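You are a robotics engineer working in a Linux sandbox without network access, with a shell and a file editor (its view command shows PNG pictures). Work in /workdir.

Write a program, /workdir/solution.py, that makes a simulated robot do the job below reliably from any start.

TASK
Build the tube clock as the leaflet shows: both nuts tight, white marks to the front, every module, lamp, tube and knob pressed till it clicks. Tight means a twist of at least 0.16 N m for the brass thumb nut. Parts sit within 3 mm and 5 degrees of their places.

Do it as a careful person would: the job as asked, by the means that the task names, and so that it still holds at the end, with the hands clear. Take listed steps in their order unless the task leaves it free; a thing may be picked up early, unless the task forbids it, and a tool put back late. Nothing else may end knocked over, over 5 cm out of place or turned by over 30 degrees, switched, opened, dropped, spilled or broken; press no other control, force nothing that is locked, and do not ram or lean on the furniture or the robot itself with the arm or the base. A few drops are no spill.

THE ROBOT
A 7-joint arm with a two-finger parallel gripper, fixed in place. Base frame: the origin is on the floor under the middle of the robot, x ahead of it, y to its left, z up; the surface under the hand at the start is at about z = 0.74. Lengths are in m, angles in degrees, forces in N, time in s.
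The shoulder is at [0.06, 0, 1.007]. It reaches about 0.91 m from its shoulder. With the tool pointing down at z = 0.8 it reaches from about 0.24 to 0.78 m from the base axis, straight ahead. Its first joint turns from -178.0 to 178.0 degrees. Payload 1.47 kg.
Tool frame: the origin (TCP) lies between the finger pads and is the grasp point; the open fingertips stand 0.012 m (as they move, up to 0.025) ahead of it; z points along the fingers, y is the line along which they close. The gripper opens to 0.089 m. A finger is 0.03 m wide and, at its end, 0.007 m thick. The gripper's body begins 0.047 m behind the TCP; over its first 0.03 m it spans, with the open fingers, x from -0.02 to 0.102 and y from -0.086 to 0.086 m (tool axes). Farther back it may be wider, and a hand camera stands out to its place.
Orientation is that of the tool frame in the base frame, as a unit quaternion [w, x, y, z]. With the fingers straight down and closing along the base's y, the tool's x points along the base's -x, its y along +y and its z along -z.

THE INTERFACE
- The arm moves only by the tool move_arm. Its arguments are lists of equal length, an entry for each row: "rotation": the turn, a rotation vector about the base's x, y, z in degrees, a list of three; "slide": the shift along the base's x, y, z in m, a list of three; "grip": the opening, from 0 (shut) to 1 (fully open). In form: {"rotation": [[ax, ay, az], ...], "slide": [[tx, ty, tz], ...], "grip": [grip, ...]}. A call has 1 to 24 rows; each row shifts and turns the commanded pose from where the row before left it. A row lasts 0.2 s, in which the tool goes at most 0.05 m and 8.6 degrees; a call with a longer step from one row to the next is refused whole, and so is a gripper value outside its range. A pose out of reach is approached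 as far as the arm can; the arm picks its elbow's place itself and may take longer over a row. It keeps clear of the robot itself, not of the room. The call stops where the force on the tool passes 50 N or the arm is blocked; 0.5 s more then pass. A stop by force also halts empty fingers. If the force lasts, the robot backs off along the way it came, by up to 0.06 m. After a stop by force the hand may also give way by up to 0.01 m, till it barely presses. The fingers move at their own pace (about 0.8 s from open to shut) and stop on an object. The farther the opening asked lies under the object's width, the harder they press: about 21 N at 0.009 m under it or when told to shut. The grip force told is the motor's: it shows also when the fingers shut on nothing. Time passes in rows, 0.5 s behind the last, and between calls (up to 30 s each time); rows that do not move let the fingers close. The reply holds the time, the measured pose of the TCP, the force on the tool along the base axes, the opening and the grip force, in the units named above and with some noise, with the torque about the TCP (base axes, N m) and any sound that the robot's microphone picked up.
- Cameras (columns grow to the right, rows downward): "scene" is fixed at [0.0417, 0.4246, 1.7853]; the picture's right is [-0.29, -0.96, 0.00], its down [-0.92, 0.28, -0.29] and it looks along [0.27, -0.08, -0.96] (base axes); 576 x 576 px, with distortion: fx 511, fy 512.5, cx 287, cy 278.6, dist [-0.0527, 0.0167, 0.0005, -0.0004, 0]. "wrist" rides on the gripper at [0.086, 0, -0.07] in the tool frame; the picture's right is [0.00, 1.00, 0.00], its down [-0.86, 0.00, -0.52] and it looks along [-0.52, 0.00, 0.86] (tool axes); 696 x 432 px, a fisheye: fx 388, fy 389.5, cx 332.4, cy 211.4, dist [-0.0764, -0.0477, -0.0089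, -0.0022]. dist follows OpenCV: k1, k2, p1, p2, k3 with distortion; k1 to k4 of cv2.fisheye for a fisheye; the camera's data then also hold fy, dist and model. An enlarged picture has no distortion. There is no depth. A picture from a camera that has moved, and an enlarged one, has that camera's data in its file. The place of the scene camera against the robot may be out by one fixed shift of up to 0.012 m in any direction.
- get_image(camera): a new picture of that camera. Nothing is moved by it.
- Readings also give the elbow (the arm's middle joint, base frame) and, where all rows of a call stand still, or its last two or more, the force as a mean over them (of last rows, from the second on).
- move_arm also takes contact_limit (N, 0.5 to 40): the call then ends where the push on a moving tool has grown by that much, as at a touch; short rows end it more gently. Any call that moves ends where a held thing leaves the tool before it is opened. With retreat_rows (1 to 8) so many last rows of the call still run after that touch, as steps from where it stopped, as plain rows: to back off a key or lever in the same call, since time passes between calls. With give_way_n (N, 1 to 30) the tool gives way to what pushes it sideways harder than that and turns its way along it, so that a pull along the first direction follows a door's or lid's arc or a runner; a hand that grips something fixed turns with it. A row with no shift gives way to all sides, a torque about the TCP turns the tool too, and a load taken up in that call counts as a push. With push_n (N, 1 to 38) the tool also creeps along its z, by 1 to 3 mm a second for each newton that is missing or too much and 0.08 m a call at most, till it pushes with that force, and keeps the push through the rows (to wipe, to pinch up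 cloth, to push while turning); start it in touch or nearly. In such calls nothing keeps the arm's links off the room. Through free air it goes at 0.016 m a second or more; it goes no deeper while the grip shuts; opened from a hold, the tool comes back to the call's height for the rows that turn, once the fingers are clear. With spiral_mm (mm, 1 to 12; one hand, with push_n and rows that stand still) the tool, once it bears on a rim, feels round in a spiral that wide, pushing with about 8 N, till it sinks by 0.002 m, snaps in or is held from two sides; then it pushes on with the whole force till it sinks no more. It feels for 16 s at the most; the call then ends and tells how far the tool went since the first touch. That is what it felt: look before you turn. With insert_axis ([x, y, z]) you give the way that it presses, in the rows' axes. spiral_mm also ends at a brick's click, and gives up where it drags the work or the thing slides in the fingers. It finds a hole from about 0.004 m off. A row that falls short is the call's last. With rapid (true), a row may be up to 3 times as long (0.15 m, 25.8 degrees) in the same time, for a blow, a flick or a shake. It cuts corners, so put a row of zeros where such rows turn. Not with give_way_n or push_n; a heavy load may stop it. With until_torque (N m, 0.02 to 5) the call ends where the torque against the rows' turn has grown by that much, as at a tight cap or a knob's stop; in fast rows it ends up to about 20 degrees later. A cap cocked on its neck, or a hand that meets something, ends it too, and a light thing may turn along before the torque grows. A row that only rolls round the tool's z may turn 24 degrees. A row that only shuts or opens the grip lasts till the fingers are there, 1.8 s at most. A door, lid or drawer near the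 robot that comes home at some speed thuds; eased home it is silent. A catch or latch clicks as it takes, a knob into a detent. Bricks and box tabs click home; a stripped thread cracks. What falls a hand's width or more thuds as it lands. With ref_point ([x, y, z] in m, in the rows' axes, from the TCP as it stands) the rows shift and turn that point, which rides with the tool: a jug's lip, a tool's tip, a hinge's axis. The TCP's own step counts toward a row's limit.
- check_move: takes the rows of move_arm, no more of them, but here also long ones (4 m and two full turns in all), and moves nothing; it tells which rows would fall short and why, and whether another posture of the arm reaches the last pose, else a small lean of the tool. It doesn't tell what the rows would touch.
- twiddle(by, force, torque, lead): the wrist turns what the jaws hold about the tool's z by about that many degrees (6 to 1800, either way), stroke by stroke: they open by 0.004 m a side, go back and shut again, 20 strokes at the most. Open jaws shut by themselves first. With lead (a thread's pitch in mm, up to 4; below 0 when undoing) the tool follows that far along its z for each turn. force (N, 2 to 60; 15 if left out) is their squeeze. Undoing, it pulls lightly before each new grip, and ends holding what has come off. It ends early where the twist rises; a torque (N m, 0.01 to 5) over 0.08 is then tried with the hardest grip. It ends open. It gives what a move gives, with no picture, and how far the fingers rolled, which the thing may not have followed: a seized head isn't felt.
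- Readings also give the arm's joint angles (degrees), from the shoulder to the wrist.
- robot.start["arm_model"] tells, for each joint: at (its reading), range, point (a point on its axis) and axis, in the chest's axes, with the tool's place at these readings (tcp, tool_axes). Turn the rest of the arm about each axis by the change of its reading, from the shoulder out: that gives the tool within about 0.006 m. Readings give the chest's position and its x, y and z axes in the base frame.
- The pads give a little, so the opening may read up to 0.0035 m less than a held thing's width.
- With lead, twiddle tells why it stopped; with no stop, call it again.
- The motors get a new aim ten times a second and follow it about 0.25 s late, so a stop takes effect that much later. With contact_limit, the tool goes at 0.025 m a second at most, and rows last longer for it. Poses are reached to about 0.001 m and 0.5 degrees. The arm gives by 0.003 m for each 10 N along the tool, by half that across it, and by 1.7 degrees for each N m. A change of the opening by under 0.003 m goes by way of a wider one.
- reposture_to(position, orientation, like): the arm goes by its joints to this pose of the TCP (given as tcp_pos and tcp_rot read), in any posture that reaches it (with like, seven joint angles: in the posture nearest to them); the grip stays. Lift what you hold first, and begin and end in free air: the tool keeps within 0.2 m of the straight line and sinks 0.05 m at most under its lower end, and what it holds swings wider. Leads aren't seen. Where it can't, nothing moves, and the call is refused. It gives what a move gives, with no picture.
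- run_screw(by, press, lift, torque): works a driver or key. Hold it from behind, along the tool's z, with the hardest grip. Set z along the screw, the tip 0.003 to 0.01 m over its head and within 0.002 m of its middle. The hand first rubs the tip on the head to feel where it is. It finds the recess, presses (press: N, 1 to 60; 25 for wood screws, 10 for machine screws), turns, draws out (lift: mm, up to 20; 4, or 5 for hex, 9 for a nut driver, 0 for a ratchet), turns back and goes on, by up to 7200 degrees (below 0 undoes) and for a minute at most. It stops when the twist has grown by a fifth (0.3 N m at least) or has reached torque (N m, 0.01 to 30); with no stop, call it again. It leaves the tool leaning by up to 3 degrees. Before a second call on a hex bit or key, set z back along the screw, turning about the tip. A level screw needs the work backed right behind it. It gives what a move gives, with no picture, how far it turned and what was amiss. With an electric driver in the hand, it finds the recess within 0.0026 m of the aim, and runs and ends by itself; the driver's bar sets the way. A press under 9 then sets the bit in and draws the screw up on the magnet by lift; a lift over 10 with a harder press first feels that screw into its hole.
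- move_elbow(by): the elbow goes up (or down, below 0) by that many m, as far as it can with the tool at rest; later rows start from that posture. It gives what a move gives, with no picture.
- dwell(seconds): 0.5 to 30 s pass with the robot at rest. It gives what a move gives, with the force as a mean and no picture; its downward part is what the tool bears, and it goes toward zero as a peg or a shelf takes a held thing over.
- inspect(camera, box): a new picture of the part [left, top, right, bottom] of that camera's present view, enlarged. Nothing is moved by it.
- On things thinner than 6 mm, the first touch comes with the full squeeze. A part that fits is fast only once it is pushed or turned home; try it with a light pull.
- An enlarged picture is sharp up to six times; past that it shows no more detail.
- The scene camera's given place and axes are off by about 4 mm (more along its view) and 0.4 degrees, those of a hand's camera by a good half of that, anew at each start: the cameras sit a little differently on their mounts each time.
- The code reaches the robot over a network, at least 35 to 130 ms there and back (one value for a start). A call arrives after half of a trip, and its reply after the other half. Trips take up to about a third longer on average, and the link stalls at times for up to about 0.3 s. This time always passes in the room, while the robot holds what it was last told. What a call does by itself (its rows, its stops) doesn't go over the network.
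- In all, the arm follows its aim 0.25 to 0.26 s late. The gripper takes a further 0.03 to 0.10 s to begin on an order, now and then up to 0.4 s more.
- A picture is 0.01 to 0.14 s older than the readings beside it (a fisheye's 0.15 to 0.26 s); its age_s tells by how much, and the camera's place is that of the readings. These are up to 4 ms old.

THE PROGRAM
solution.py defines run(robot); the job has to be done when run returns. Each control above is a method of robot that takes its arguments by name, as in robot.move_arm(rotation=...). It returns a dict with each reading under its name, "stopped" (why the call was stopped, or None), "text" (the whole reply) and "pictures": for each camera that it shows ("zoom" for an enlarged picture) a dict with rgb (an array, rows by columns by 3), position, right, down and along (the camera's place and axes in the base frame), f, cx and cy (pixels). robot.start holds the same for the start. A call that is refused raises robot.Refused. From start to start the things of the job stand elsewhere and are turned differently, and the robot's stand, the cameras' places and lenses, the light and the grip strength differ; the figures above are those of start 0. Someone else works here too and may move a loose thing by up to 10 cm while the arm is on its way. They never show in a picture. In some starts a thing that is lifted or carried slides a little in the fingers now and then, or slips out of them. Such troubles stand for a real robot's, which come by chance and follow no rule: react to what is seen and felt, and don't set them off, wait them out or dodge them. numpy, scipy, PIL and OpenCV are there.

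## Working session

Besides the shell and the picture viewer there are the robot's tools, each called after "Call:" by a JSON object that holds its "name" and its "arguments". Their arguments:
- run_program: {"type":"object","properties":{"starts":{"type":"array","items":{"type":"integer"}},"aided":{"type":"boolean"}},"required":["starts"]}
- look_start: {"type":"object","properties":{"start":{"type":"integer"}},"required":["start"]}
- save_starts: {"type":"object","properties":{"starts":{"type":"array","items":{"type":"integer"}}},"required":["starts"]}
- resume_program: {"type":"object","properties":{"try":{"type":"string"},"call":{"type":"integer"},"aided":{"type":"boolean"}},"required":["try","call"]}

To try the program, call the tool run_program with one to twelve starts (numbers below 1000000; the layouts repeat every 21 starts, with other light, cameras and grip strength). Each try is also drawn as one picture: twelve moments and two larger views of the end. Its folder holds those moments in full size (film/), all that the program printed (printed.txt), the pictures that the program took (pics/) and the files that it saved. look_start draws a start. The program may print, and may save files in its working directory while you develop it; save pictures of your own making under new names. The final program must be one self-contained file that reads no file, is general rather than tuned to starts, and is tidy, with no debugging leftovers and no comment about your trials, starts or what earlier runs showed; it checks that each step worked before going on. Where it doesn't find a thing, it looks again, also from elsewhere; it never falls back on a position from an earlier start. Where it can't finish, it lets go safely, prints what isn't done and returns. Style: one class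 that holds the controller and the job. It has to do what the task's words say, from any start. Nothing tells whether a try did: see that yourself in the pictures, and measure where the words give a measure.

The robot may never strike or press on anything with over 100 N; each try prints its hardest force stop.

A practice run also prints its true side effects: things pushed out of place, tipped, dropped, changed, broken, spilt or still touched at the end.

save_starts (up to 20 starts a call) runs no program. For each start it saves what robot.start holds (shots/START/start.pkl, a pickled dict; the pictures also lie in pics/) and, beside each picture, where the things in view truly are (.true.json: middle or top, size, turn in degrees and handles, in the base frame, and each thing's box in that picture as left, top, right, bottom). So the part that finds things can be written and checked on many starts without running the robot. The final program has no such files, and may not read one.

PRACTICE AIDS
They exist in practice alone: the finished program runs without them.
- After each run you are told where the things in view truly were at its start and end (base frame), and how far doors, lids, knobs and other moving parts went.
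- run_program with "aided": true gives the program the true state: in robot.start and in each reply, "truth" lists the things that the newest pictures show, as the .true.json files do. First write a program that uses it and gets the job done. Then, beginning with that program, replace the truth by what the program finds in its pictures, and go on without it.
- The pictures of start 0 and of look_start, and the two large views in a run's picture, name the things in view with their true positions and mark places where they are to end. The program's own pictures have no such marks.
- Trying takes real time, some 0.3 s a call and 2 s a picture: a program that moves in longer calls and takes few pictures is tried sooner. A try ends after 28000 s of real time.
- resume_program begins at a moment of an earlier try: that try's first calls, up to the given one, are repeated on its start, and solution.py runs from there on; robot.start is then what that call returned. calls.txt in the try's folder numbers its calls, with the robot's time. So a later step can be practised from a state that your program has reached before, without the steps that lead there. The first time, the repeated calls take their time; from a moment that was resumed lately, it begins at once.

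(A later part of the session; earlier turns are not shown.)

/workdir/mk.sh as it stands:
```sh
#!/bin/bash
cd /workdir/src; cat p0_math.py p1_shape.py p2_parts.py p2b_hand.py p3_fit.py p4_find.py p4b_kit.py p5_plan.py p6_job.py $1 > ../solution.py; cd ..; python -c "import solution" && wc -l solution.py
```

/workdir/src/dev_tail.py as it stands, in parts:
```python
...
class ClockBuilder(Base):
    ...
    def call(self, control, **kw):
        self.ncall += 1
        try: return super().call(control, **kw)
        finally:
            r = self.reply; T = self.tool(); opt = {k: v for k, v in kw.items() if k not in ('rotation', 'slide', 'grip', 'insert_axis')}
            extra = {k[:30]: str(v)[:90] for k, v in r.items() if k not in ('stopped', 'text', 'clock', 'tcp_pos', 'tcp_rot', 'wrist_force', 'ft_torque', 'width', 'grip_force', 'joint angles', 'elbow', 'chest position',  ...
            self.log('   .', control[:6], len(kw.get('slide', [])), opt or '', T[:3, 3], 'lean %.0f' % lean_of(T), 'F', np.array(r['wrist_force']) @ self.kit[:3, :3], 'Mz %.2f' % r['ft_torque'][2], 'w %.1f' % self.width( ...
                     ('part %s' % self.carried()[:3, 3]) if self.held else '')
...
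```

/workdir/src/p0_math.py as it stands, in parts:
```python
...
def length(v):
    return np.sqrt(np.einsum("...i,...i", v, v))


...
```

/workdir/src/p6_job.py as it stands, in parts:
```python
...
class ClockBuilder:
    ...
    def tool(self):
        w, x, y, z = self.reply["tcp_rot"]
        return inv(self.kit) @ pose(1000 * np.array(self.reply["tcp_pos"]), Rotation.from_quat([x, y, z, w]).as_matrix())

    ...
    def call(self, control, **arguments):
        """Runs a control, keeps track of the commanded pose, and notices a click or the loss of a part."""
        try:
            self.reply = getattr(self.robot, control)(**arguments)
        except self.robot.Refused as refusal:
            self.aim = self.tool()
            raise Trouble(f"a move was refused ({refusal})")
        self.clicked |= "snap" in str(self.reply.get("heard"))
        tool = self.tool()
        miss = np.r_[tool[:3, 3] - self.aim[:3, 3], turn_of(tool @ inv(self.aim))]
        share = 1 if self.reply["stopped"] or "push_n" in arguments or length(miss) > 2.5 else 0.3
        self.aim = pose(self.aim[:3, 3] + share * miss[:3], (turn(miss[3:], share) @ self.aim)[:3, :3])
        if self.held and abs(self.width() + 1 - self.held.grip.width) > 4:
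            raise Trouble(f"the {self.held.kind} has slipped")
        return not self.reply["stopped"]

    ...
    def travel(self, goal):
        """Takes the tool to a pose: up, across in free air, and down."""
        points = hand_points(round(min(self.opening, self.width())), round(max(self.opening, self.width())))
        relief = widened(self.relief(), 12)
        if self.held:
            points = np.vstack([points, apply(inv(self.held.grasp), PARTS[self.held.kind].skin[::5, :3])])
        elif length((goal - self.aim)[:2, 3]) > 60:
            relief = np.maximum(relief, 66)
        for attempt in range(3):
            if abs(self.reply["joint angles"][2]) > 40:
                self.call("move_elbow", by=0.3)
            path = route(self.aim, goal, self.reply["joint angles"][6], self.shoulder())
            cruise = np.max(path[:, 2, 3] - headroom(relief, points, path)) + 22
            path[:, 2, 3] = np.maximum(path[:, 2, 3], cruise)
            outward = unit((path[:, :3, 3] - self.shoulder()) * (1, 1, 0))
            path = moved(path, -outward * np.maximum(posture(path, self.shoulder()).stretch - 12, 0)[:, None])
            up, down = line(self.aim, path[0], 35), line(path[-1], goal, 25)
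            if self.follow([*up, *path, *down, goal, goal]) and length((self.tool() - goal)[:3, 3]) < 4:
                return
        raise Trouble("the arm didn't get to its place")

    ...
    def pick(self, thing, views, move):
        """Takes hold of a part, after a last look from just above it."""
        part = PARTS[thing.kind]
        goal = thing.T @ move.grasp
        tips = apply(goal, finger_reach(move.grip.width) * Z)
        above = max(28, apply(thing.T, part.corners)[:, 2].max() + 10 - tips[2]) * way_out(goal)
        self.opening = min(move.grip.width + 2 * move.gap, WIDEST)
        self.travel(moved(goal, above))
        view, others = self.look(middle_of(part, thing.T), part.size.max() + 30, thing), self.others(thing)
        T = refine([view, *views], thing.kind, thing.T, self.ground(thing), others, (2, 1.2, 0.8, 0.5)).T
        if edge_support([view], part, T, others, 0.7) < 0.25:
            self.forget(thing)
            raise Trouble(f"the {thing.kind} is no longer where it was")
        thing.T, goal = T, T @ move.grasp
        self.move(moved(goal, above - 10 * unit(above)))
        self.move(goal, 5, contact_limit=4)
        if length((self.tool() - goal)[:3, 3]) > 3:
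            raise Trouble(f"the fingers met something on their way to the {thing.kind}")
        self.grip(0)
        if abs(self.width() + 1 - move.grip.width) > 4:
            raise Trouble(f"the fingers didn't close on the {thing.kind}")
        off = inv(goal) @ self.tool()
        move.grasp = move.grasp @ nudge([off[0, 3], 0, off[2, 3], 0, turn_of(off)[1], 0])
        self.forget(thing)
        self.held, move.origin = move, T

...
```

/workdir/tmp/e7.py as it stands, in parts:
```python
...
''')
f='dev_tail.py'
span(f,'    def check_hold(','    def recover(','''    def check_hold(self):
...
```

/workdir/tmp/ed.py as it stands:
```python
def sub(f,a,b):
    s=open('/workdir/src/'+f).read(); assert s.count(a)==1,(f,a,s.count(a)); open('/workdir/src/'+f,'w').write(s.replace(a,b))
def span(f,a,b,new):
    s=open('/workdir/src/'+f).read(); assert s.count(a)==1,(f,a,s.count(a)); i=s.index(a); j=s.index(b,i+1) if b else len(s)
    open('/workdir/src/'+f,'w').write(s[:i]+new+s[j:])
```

```bash
cd /workdir; cut -c6- runs/020_start12/log.txt
```

```text
    0 travel
   10 21 [-0.54, -1.62, -1.2] [-0.06, -0.1, -0.18] [53.2, 25.7, -46.9, 99.9, 20.6, 63.5, -29.0]
   10 1 [-0.61, -1.7, -1.1] [-0.06, -0.1, -0.04] [53.3, 25.6, -46.9, 99.9, 20.6, 63.5, -29.0]
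   11 1 [-0.61, -1.7, -1.1] [-0.06, -0.1, -0.04] [53.3, 25.6, -46.9, 99.9, 20.6, 63.5, -29.0]
   12 1 [-0.61, -1.7, -1.1] [-0.06, -0.1, -0.04] [53.3, 25.6, -46.9, 99.9, 20.6, 63.5, -29.0]
   13 1 [-0.61, -1.7, -1.1] [-0.06, -0.1, -0.04] [53.3, 25.6, -46.9, 99.9, 20.6, 63.5, -29.0]
   15 8 [-0.61, -1.7, -1.1] [-0.06, -0.1, -0.04] [53.3, 25.6, -46.9, 99.9, 20.6, 63.5, -29.0]
   15 down
   16 1 [-0.54, -1.62, -1.4] [-0.06, -0.1, -0.04] [53.1, 25.9, -46.6, 100.2, 20.8, 62.9, -29.2]
   17 1 [-0.11, -1.62, -1.4] [-0.06, -0.1, -0.04] [52.9, 26.2, -46.4, 100.5, 21.1, 62.4, -29.4]
   17 1 [-0.26, -1.48, -0.5] [-0.16, -0.04, -0.04] [52.8, 26.4, -46.2, 100.7, 21.2, 62.0, -29.5]
   18 1 [-0.26, -1.34, -0.9] [-0.16, -0.04, -0.04] [52.6, 26.7, -46.0, 101.0, 21.5, 61.5, -29.6]
   18 slow
   20 4 [-0.06, -0.98, -0.3] [-0.06, -0.1, -0.04] [53.4, 28.2, -46.9, 101.7, 23.3, 60.3, -30.8]
   21 4 [0.29, -0.48, -0.8] [-0.06, -0.1, -0.04] [52.8, 29.2, -46.0, 102.4, 24.1, 58.8, -31.3]
   21 side
   22 1 [-0.14, -0.55, -0.8] [-0.06, -0.1, -0.04] [52.8, 29.2, -46.1, 102.4, 24.1, 58.7, -31.3]
   22 1 [-0.64, -0.55, -0.8] [-0.06, -0.1, -0.04] [52.8, 29.2, -46.1, 102.4, 24.1, 58.7, -31.3]
   23 1 [-0.22, -0.74, 0.4] [-0.06, -0.1, -0.04] [52.7, 29.2, -46.1, 102.3, 24.1, 58.9, -31.4]
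   23 travel
   26 10 [1.77, -1.43, 0.2] [-0.06, -0.1, -0.04] [88.0, 6.7, -37.6, 118.1, 4.8, 56.7, 19.1]
   27 1 [1.84, -1.5, 0.2] [-0.06, -0.1, -0.04] [88.0, 6.7, -37.6, 118.1, 4.8, 56.7, 19.1]
   27 1 [1.84, -1.5, 0.2] [-0.06, -0.1, -0.04] [88.0, 6.7, -37.6, 118.1, 4.8, 56.7, 19.1]
   28 1 [1.84, -1.5, 0.2] [-0.06, -0.1, -0.04] [88.0, 6.7, -37.6, 118.1, 4.8, 56.7, 19.1]
   29 1 [1.84, -1.5, 0.2] [-0.06, -0.1, -0.04] [88.0, 6.7, -37.6, 118.1, 4.8, 56.7, 19.1]
   31 8 [1.84, -1.5, 0.2] [-0.06, -0.1, -0.04] [88.0, 6.7, -37.6, 118.1, 4.8, 56.7, 19.1]
   31 down
   32 1 [0.78, -1.59, 0.3] [-0.06, -0.1, -0.04] [87.9, 7.1, -37.4, 118.4, 5.1, 56.1, 19.0]
   33 1 [0.99, -1.24, 0.5] [-0.06, -0.1, -0.18] [92.9, 8.0, -42.8, 118.7, 6.5, 55.6, 17.9]
   33 1 [0.8, -2.44, 0.3] [-0.16, -0.04, -0.04] [92.8, 8.3, -42.6, 119.2, 6.7, 54.9, 17.8]
   34 1 [0.79, -1.74, -0.3] [-0.16, -0.04, -0.04] [92.6, 8.8, -42.4, 119.5, 7.2, 54.3, 17.4]
   34 slow
   36 4 [0.28, -0.97, -0.3] [-0.16, -0.04, -0.04] [92.0, 10.3, -41.8, 120.2, 8.5, 52.6, 16.6]
   37 4 [0.59, -2.52, -0.6] [-0.16, -0.04, -0.18] [91.5, 11.2, -41.3, 121.3, 9.5, 50.7, 15.9]
   37 side
   38 1 [-0.13, -2.17, -0.1] [-0.06, -0.1, -0.04] [91.5, 11.2, -41.3, 121.3, 9.4, 50.7, 15.9]
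   38 1 [0.77, -1.58, 0.6] [-0.06, -0.1, -0.04] [91.4, 11.2, -41.3, 121.1, 9.4, 50.9, 15.7]
   39 1 [0.13, -1.3, 0.5] [-0.06, -0.1, -0.04] [91.4, 11.3, -41.3, 121.1, 9.5, 50.8, 15.7]
   39 travel
   42 8 [-2.88, -1.46, -0.5] [0.01, 0.11, -0.1] [98.6, 24.4, -25.1, 94.8, 11.4, 63.2, -3.6]
   42 1 [-2.59, -1.45, -0.7] [0.01, 0.11, -0.1] [98.6, 24.4, -25.1, 94.9, 11.4, 63.2, -3.6]
   43 1 [-2.59, -1.45, -0.7] [0.01, 0.11, -0.1] [98.6, 24.4, -25.1, 94.9, 11.4, 63.2, -3.6]
   44 1 [-2.59, -1.45, -0.7] [0.01, 0.11, -0.1] [98.6, 24.4, -25.1, 94.9, 11.4, 63.2, -3.6]
   45 1 [-2.59, -1.45, -0.7] [0.01, 0.11, -0.1] [98.6, 24.4, -25.1, 94.9, 11.4, 63.2, -3.6]
   47 8 [-2.59, -1.45, -0.7] [0.01, 0.11, -0.1] [98.6, 24.4, -25.1, 94.9, 11.4, 63.2, -3.6]
   47 down
   48 1 [-1.4, -1.22, -0.4] [0.01, 0.11, -0.1] [98.5, 24.5, -25.0, 95.4, 11.5, 62.6, -3.8]
   48 1 [-1.32, -1.29, -0.8] [-0.1, 0.13, -0.1] [98.4, 24.8, -24.9, 95.6, 11.6, 62.1, -3.8]
   49 1 [-0.2, -0.85, -0.6] [0.01, 0.11, -0.1] [98.3, 24.9, -24.8, 96.2, 11.7, 61.5, -4.0]
   50 1 [-0.12, -1.34, -0.3] [-0.1, 0.13, -0.1] [98.2, 25.1, -24.7, 96.5, 11.8, 61.0, -4.1]
   50 slow
   51 4 [0.53, -2.11, -0.2] [0.01, 0.11, -0.1] [98.0, 25.6, -24.3, 97.8, 12.0, 59.2, -4.3]
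   53 4 [-0.26, -1.34, 0.6] [0.01, 0.11, -0.1] [97.7, 26.5, -23.9, 98.3, 12.4, 57.7, -4.5]
   53 side
   53 1 [-0.76, -1.63, 0.6] [0.01, 0.11, -0.1] [97.7, 26.5, -23.9, 98.4, 12.4, 57.7, -4.5]
   54 1 [-0.21, -0.69, 0.7] [0.01, 0.11, -0.1] [97.6, 26.5, -23.9, 98.3, 12.4, 57.7, -4.6]
   55 1 [-0.78, -0.76, 0.6] [0.01, 0.11, -0.1] [97.6, 26.5, -23.9, 98.3, 12.4, 57.7, -4.6]
   55 travel
   58 13 [0.9, -0.93, 0.3] [-0.07, 0.09, 0.13] [91.0, 7.1, -48.8, 118.9, 6.5, 56.6, 54.7]
   59 1 [0.76, -0.94, 0.3] [-0.07, 0.09, 0.26] [91.1, 7.1, -48.8, 118.9, 6.5, 56.6, 54.7]
   60 1 [0.76, -0.94, 0.3] [-0.07, 0.09, 0.26] [91.1, 7.1, -48.8, 118.9, 6.5, 56.6, 54.7]
   61 1 [0.76, -0.94, 0.3] [-0.07, 0.09, 0.26] [91.1, 7.1, -48.8, 118.9, 6.5, 56.6, 54.7]
   61 1 [0.76, -0.94, 0.3] [-0.07, 0.09, 0.26] [91.1, 7.1, -48.8, 118.9, 6.5, 56.6, 54.7]
   64 8 [0.76, -0.94, 0.3] [-0.07, 0.09, 0.26] [91.1, 7.1, -48.8, 118.9, 6.5, 56.6, 54.7]
   64 down
   65 1 [0.69, -1.01, -0.3] [-0.07, 0.09, 0.26] [90.9, 7.5, -48.6, 119.3, 6.9, 56.0, 54.4]
   65 1 [1.11, -0.86, -0.4] [-0.07, 0.09, 0.26] [90.7, 7.9, -48.4, 119.6, 7.4, 55.3, 54.1]
   66 1 [0.91, -1.64, -0.4] [-0.07, 0.09, 0.26] [90.5, 8.2, -48.3, 120.1, 7.7, 54.7, 53.9]
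   67 1 [0.63, -1.65, -0.5] [-0.07, 0.09, 0.26] [90.3, 8.6, -48.1, 120.5, 8.1, 54.1, 53.6]
   67 slow
   68 4 [0.4, -0.73, -1.2] [-0.07, 0.09, 0.26] [92.6, 10.9, -50.6, 121.1, 10.8, 52.5, 51.7]
   70 4 [0.47, -0.94, -0.1] [-0.07, 0.09, 0.26] [91.9, 12.1, -49.9, 121.9, 12.1, 50.9, 50.7]
   70 side
   71 1 [0.11, -0.52, -0.4] [-0.07, 0.09, 0.26] [91.8, 12.2, -49.9, 121.8, 12.2, 50.9, 50.6]
   71 1 [0.95, -0.7, -0.2] [-0.07, 0.09, 0.26] [91.7, 12.2, -49.9, 121.9, 12.2, 50.9, 50.5]
   72 1 [-0.02, -1.77, -0.1] [0.02, 0.16, 0.26] [91.9, 11.9, -50.0, 122.1, 12.0, 50.8, 50.7]
```

```bash
cd /workdir; cat > tmp/e9.py <<'EOF'
from ed import *
f='p6_job.py'
sub(f,'or length(miss) > 2.5 else 0.3','or length(miss) > 5 else 0.2')
sub(f,'length((self.tool() - goal)[:3, 3]) < 4:','length((self.tool() - goal)[:3, 3]) < 5:')
sub(f,'if length((self.tool() - goal)[:3, 3]) > 3:','if (self.tool() - goal)[2, 3] > 3:')
sub('dev_tail.py',"(r['stopped'] or '')[:75]","(r['stopped'] or '')[:60]")
sub('dev_tail.py',"if not k.startswith('xx')" if False else "extra = {k[:30]: str(v)[:90]","extra = {k[:8]: str(v)[:60]")
EOF
cd tmp; python e9.py; cd ..; ./mk.sh dev_tail.py; grep -h -o "commanded pose is now.*" runs/019_start12/*.txt | head -3; (while true; do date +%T; free -m | sed -n 2p; ps aux --sort=-rss | grep -v grep | grep python | head -12 | awk '{printf "%s/%s ", $3, int($6/1024)}'; echo; sleep 60; done > tmp/top.log 2>&1 &)
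```

```text
1747 solution.py
commanded pose is now   part [137.   59.5  46.9]
```

Call:
{"name": "run_program", "arguments": {"starts": [0,1,2,3,4,6], "aided": true}}

```text
start 0: the program ran to its end; ended at 1030 s after 483 calls; force stops 0; side effects: none; picture: runs/021_start0/film.png
truly, at the start (base frame, m): brass spacer middle [0.148, 0.54, 0.759], turned 58.0 degrees; brass spacer middle [0.292, 0.62, 0.759], turned -37.0 degrees; gold fascia middle [0.245, 0.344, 0.768], turned -45.0 degrees; brass thumb nut middle [0.424, 0.17, 0.76], turned -45.0 degrees; brass thumb nut middle [0.467, 0.127, 0.76], turned -45.0 degrees; digit tube middle [0.159, 0.612, 0.793], turned -45.0 degrees; digit tube middle [0.075, 0.61, 0.765], turned 135.0 degrees; digit tube middle [0.067, 0.704, 0.793], turned -95.0 degrees; digit tube middle [0.513, 0.258, 0.793], turned -25.0 degrees; digit tube middle [0.559, 0.212, 0.793], turned -115.0 degrees; digit tube middle [0.605, 0.166, 0.793], turned -45.0 degrees; colon lamp middle [0.018, 0.647, 0.787], turned -45.0 degrees; colon lamp middle [0.548, 0.117, 0.787], turned -45.0 degrees; red power module middle [0.219, 0.679, 0.768], turned -45.0 degrees; blue timer module middle [0.155, 0.742, 0.766], turned 45.0 degrees; yellow receiver module middle [0.581, 0.293, 0.762], turned 163.0 degrees
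truly, at the end (base frame, m): gold fascia middle [0.323, 0.421, 0.792], turned -45.0 degrees; brass thumb nut middle [0.216, 0.529, 0.802], turned -103.0 degrees; brass thumb nut middle [0.431, 0.314, 0.802], turned -138.0 degrees; digit tube middle [0.336, 0.409, 0.817], turned -45.0 degrees; digit tube middle [0.379, 0.367, 0.817], turned -45.0 degrees; digit tube middle [0.404, 0.341, 0.817], turned -46.0 degrees; digit tube middle [0.243, 0.502, 0.817], turned -45.0 degrees; digit tube middle [0.268, 0.477, 0.817], turned -45.0 degrees; digit tube middle [0.311, 0.434, 0.817], turned -45.0 degrees; colon lamp middle [0.357, 0.388, 0.811], turned -45.0 degrees; colon lamp middle [0.29, 0.456, 0.811], turned -46.0 degrees; red power module middle [0.315, 0.515, 0.79], turned -45.0 degrees; blue timer module middle [0.366, 0.464, 0.787], turned -45.0 degrees; yellow receiver module middle [0.417, 0.413, 0.788], turned -45.0 degrees; cream setting knob middle [0.268, 0.562, 0.797], turned 1.0 degrees; cream setting knob middle [0.464, 0.367, 0.797], turned 125.0 degrees
The clock is built.

start 1: the program ran to its end; ended at 1010 s after 480 calls; force stops 0; side effects: none; picture: runs/021_start1/film.png
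truly, at the start (base frame, m): brass spacer middle [0.873, -0.155, 0.747], turned 172.0 degrees; brass spacer middle [0.687, 0.142, 0.759], turned 179.0 degrees; gold fascia middle [0.415, -0.175, 0.768], turned -135.0 degrees; brass thumb nut middle [0.24, -0.354, 0.76], turned -135.0 degrees; brass thumb nut middle [0.198, -0.396, 0.76], turned -135.0 degrees; digit tube middle [0.682, -0.088, 0.793], turned -135.0 degrees; digit tube middle [0.728, -0.042, 0.793], turned -100.0 degrees; digit tube middle [0.774, 0.004, 0.793], turned 175.0 degrees; digit tube middle [0.329, -0.442, 0.793], turned -115.0 degrees; digit tube middle [0.283, -0.488, 0.793], turned 155.0 degrees; digit tube middle [0.237, -0.534, 0.793], turned -135.0 degrees; colon lamp middle [0.718, 0.053, 0.787], turned -135.0 degrees; colon lamp middle [0.187, -0.477, 0.787], turned -135.0 degrees; red power module middle [0.75, -0.148, 0.768], turned -135.0 degrees; blue timer module middle [0.816, -0.112, 0.761], turned 11.0 degrees; yellow receiver module middle [0.389, -0.509, 0.767], turned -135.0 degrees
truly, at the end (base frame, m): gold fascia middle [0.492, -0.252, 0.792], turned -135.0 degrees; brass thumb nut middle [0.6, -0.145, 0.802], turned 165.0 degrees; brass thumb nut middle [0.385, -0.36, 0.802], turned 124.0 degrees; digit tube middle [0.48, -0.265, 0.817], turned -135.0 degrees; digit tube middle [0.438, -0.307, 0.817], turned -135.0 degrees; digit tube middle [0.412, -0.333, 0.817], turned -135.0 degrees; digit tube middle [0.573, -0.172, 0.817], turned -135.0 degrees; digit tube middle [0.548, -0.197, 0.817], turned -135.0 degrees; digit tube middle [0.506, -0.239, 0.817], turned -134.0 degrees; colon lamp middle [0.459, -0.286, 0.811], turned -136.0 degrees; colon lamp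 middle [0.527, -0.218, 0.811], turned -135.0 degrees; red power module middle [0.586, -0.244, 0.79], turned -136.0 degrees; blue timer module middle [0.535, -0.294, 0.787], turned -135.0 degrees; yellow receiver module middle [0.484, -0.346, 0.788], turned -135.0 degrees; cream setting knob middle [0.633, -0.197, 0.797], turned -87.0 degrees; cream setting knob middle [0.438, -0.392, 0.797], turned -141.0 degrees
The clock is built.

start 2: the program ran to its end; ended at 446 s after 178 calls; force stops 0; side effects: none; picture: runs/021_start2/film.png
truly, at the start (base frame, m): brass spacer middle [0.324, 0.584, 0.759], turned 1.0 degrees; brass spacer middle [0.161, 0.618, 0.759], turned -174.0 degrees; gold fascia middle [0.135, 0.302, 0.752], turned 136.0 degrees; brass thumb nut middle [0.334, 0.163, 0.76], turned -155.0 degrees; brass thumb nut middle [0.38, 0.137, 0.76], turned 20.0 degrees; digit tube middle [0.088, 0.612, 0.793], turned -45.0 degrees; digit tube middle [0.042, 0.658, 0.793], turned -10.0 degrees; digit tube middle [-0.004, 0.704, 0.793], turned -95.0 degrees; digit tube middle [0.442, 0.258, 0.793], turned -25.0 degrees; digit tube middle [0.488, 0.212, 0.793], turned -115.0 degrees; digit tube middle [0.534, 0.166, 0.793], turned -45.0 degrees; colon lamp middle [-0.053, 0.647, 0.787], turned -45.0 degrees; colon lamp middle [0.477, 0.117, 0.787], turned -45.0 degrees; red power module middle [0.148, 0.679, 0.768], turned -45.0 degrees; blue timer module middle [0.085, 0.742, 0.766], turned 45.0 degrees; yellow receiver module middle [0.509, 0.318, 0.767], turned -45.0 degrees
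truly, at the end (base frame, m): brass spacer middle [0.36, 0.315, 0.783], turned -74.0 degrees; brass spacer middle [0.145, 0.531, 0.783], turned 142.0 degrees; gold fascia middle [0.135, 0.302, 0.752], turned 136.0 degrees; brass thumb nut middle [0.334, 0.163, 0.76], turned -155.0 degrees; brass thumb nut middle [0.38, 0.137, 0.76], turned 20.0 degrees; digit tube middle [0.088, 0.612, 0.793], turned -45.0 degrees; digit tube middle [0.042, 0.658, 0.793], turned -10.0 degrees; digit tube middle [-0.004, 0.704, 0.793], turned -95.0 degrees; digit tube middle [0.442, 0.258, 0.793], turned -25.0 degrees; digit tube middle [0.488, 0.212, 0.793], turned -115.0 degrees; digit tube middle [0.534, 0.166, 0.793], turned -45.0 degrees; colon lamp middle [-0.053, 0.647, 0.787], turned -45.0 degrees; colon lamp middle [0.477, 0.117, 0.787], turned -45.0 degrees; red power module middle [0.244, 0.516, 0.789], turned -45.0 degrees; blue timer module middle [0.295, 0.465, 0.787], turned -45.0 degrees; yellow receiver module middle [0.346, 0.414, 0.788], turned -45.0 degrees
Trying again: the fascia can't be taken as it lies.
Trying again: the fascia can't be taken as it lies.
Trying again: the fascia can't be taken as it lies.
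Trying again: the fascia can't be taken as it lies.
Trying again: the fascia can't be taken as it lies.
Giving up: dev: too many troubles.
Not done: fascia, nut, lamp, tube, knob.

start 3: the program ran to its end; ended at 1090 s after 500 calls; force stops 0; side effects: none; picture: runs/021_start3/film.png
truly, at the start (base frame, m): brass spacer middle [0.329, 0.69, 0.759], turned -131.0 degrees; brass spacer middle [0.055, 0.576, 0.759], turned -144.0 degrees; gold fascia middle [0.316, 0.344, 0.768], turned -45.0 degrees; brass thumb nut middle [0.495, 0.17, 0.76], turned -45.0 degrees; brass thumb nut middle [0.537, 0.127, 0.76], turned -45.0 degrees; digit tube middle [0.23, 0.612, 0.793], turned -45.0 degrees; digit tube middle [0.184, 0.658, 0.793], turned -10.0 degrees; digit tube middle [0.138, 0.704, 0.793], turned -95.0 degrees; digit tube middle [0.53, 0.214, 0.765], turned 109.0 degrees; digit tube middle [0.559, 0.192, 0.765], turned -46.0 degrees; digit tube middle [0.675, 0.166, 0.793], turned -45.0 degrees; colon lamp middle [0.088, 0.647, 0.787], turned -45.0 degrees; colon lamp middle [0.619, 0.117, 0.787], turned -45.0 degrees; red power module middle [0.29, 0.679, 0.768], turned -45.0 degrees; blue timer module middle [0.251, 0.735, 0.761], turned -147.0 degrees; yellow receiver module middle [0.65, 0.318, 0.767], turned -45.0 degrees
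truly, at the end (base frame, m): gold fascia middle [0.394, 0.422, 0.792], turned -45.0 degrees; brass thumb nut middle [0.287, 0.53, 0.802], turned -111.0 degrees; brass thumb nut middle [0.501, 0.314, 0.802], turned -143.0 degrees; digit tube middle [0.381, 0.435, 0.817], turned -45.0 degrees; digit tube middle [0.449, 0.367, 0.817], turned -45.0 degrees; digit tube middle [0.474, 0.341, 0.817], turned -45.0 degrees; digit tube middle [0.339, 0.477, 0.817], turned -46.0 degrees; digit tube middle [0.314, 0.503, 0.817], turned -44.0 degrees; digit tube middle [0.407, 0.409, 0.817], turned -45.0 degrees; colon lamp middle [0.428, 0.388, 0.811], turned -46.0 degrees; colon lamp middle [0.36, 0.456, 0.811], turned -45.0 degrees; red power module middle [0.385, 0.515, 0.79], turned -45.0 degrees; blue timer module middle [0.436, 0.464, 0.787], turned -44.0 degrees; yellow receiver module middle [0.487, 0.413, 0.788], turned -45.0 degrees; cream setting knob middle [0.339, 0.562, 0.797], turned -10.0 degrees; cream setting knob middle [0.534, 0.366, 0.797], turned -167.0 degrees
Trying again: the spacer is no longer where it was.
The clock is built.

start 4: the program ran to its end; ended at 1009 s after 462 calls; force stops 1, the hardest at 50 N; side effects: none; picture: runs/021_start4/film.png
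truly, at the start (base frame, m): brass spacer middle [0.385, 0.623, 0.759], turned -48.0 degrees; brass spacer middle [0.324, 0.66, 0.759], turned -145.0 degrees; gold fascia middle [0.245, 0.415, 0.768], turned -45.0 degrees; brass thumb nut middle [0.424, 0.24, 0.76], turned -45.0 degrees; brass thumb nut middle [0.467, 0.198, 0.76], turned -45.0 degrees; digit tube middle [0.203, 0.651, 0.776], turned -82.0 degrees; digit tube middle [0.113, 0.728, 0.793], turned -10.0 degrees; digit tube middle [0.067, 0.774, 0.793], turned -95.0 degrees; digit tube middle [0.513, 0.329, 0.793], turned -25.0 degrees; digit tube middle [0.559, 0.283, 0.793], turned -115.0 degrees; digit tube middle [0.605, 0.237, 0.793], turned -45.0 degrees; colon lamp middle [0.018, 0.718, 0.787], turned -45.0 degrees; colon lamp middle [0.548, 0.187, 0.787], turned -45.0 degrees; red power module middle [0.219, 0.75, 0.768], turned -45.0 degrees; blue timer module middle [0.156, 0.813, 0.766], turned 45.0 degrees; yellow receiver module middle [0.58, 0.389, 0.767], turned -45.0 degrees
truly, at the end (base frame, m): gold fascia middle [0.324, 0.493, 0.792], turned -45.0 degrees; brass thumb nut middle [0.216, 0.6, 0.802], turned -111.0 degrees; brass thumb nut middle [0.431, 0.386, 0.802], turned -147.0 degrees; digit tube middle [0.336, 0.48, 0.817], turned -44.0 degrees; digit tube middle [0.378, 0.438, 0.817], turned -45.0 degrees; digit tube middle [0.404, 0.412, 0.817], turned -45.0 degrees; digit tube middle [0.242, 0.573, 0.817], turned -45.0 degrees; digit tube middle [0.268, 0.548, 0.817], turned -45.0 degrees; digit tube middle [0.31, 0.506, 0.817], turned -44.0 degrees; colon lamp middle [0.357, 0.459, 0.811], turned -44.0 degrees; colon lamp middle [0.289, 0.527, 0.811], turned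 -43.0 degrees; red power module middle [0.314, 0.586, 0.789], turned -45.0 degrees; blue timer module middle [0.365, 0.536, 0.787], turned -45.0 degrees; yellow receiver module middle [0.417, 0.484, 0.789], turned -45.0 degrees; cream setting knob middle [0.268, 0.633, 0.797], turned -83.0 degrees; cream setting knob middle [0.463, 0.438, 0.797], turned -58.0 degrees
The clock is built.

start 6: the program did not end by itself; ended at 198 s after 77 calls; force stops 0; side effects: none; picture: runs/021_start6/film.png
truly, at the start (base frame, m): brass spacer middle [0.04, 0.448, 0.759], turned 153.0 degrees; brass spacer middle [-0.033, 0.453, 0.747], turned -34.0 degrees; gold fascia middle [0.21, 0.309, 0.768], turned -45.0 degrees; brass thumb nut middle [0.371, 0.125, 0.76], turned -100.0 degrees; brass thumb nut middle [0.431, 0.092, 0.76], turned -45.0 degrees; digit tube middle [0.124, 0.576, 0.793], turned -45.0 degrees; digit tube middle [0.078, 0.622, 0.793], turned -10.0 degrees; digit tube middle [0.032, 0.668, 0.793], turned -95.0 degrees; digit tube middle [0.519, 0.259, 0.776], turned -27.0 degrees; digit tube middle [0.523, 0.177, 0.793], turned -115.0 degrees; digit tube middle [0.569, 0.131, 0.793], turned -45.0 degrees; colon lamp middle [-0.018, 0.612, 0.787], turned -45.0 degrees; colon lamp middle [0.513, 0.081, 0.787], turned -45.0 degrees; red power module middle [0.184, 0.644, 0.768], turned -45.0 degrees; blue timer module middle [0.12, 0.707, 0.766], turned 45.0 degrees; yellow receiver module middle [0.545, 0.283, 0.767], turned -45.0 degrees
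truly, at the end (base frame, m): brass spacer middle [0.04, 0.448, 0.759], turned 153.0 degrees; brass spacer middle [-0.033, 0.453, 0.747], turned -34.0 degrees; gold fascia middle [0.21, 0.309, 0.768], turned -45.0 degrees; brass thumb nut middle [0.371, 0.125, 0.76], turned -100.0 degrees; brass thumb nut middle [0.431, 0.092, 0.76], turned -45.0 degrees; digit tube middle [0.124, 0.576, 0.793], turned -45.0 degrees; digit tube middle [0.078, 0.622, 0.793], turned -10.0 degrees; digit tube middle [0.032, 0.668, 0.793], turned -95.0 degrees; digit tube middle [0.476, 0.223, 0.793], turned -76.0 degrees; digit tube middle [0.523, 0.177, 0.793], turned -115.0 degrees; digit tube middle [0.569, 0.131, 0.793], turned -45.0 degrees; colon lamp middle [-0.018, 0.612, 0.787], turned -45.0 degrees; colon lamp middle [0.513, 0.081, 0.787], turned -45.0 degrees; red power module middle [0.184, 0.644, 0.768], turned -45.0 degrees; blue timer module middle [0.12, 0.707, 0.766], turned 45.0 degrees; yellow receiver module middle [0.545, 0.283, 0.767], turned -45.0 degrees
```

```bash
cd /workdir; tail -5 runs/021_start6/printed.txt; tail -4 runs/021_start6/log.txt | cut -c1-200; awk 'NR%15>=1 && NR%15<=3' tmp/top.log | head -50; dmesg 2>/dev/null | tail -3; cat /sys/fs/cgroup/memory.max /sys/fs/cgroup/memory.events 2>/dev/null
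```

```text
  75   194    . move_e 0 {'by': 0.3} [236.4  13.7 101.7] lean 60 F [-0.5  0.1  0.3] Mz 0.04 w 38.6 q [ 82  15 -32 136 -76  54 143]  {'out of r': 'row 1'} 
  76   198    . move_a 17  [-213.3  101.3  155.6] lean 9 F [ 0.1 -0.2  0. ] Mz -0.01 w 89.3 q [ 77  29  -3  89  10  56 125]   
  77   198   look [-255.3  108.1   16.4] 74 TRUE red power modu [-255.   109.1   16.2] tilt 0 yaw -0
  77   198  SEEN red module [-255.1  108.1   16.4] tilt 0 yaw 0 sup 0.74 mark 0.00 views 1
00:14:27
Mem:            3984         341        3565          13         301        3643
0.6/14 
00:19:28
Mem:            3984        3050         815          13         343         933
22.9/509 23.1/503 24.6/486 23.7/484 27.5/475 23.5/445 0.2/15 0.2/15 0.2/15 0.2/15 0.2/15 0.2/15 
00:24:28
Mem:            3984        2563        1428          13         213        1421
19.7/485 22.2/471 19.6/456 18.1/453 20.2/413 0.6/12 0.4/12 0.4/12 0.4/12 0.4/12 0.4/12 0.0/0 
00:29:29
Mem:            3984        2143        1798          13         264        1841
16.1/495 13.6/477 14.1/465 13.0/446 0.6/12 0.3/12 0.3/12 0.3/12 0.3/12 0.0/0 0.0/0 0.0/0 
00:34:29
Mem:            3984        2210        1739          13         255        1773
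12.6/506 11.0/484 11.4/473 10.8/469 0.6/12 0.3/12 0.3/12 0.3/12 0.3/12 0.0/0 0.0/0 0.0/0 
00:39:29
Mem:            3984         881        3058          13         266        3103
11.4/511 0.6/12 0.3/12 0.3/12 0.0/0 0.0/0 
```

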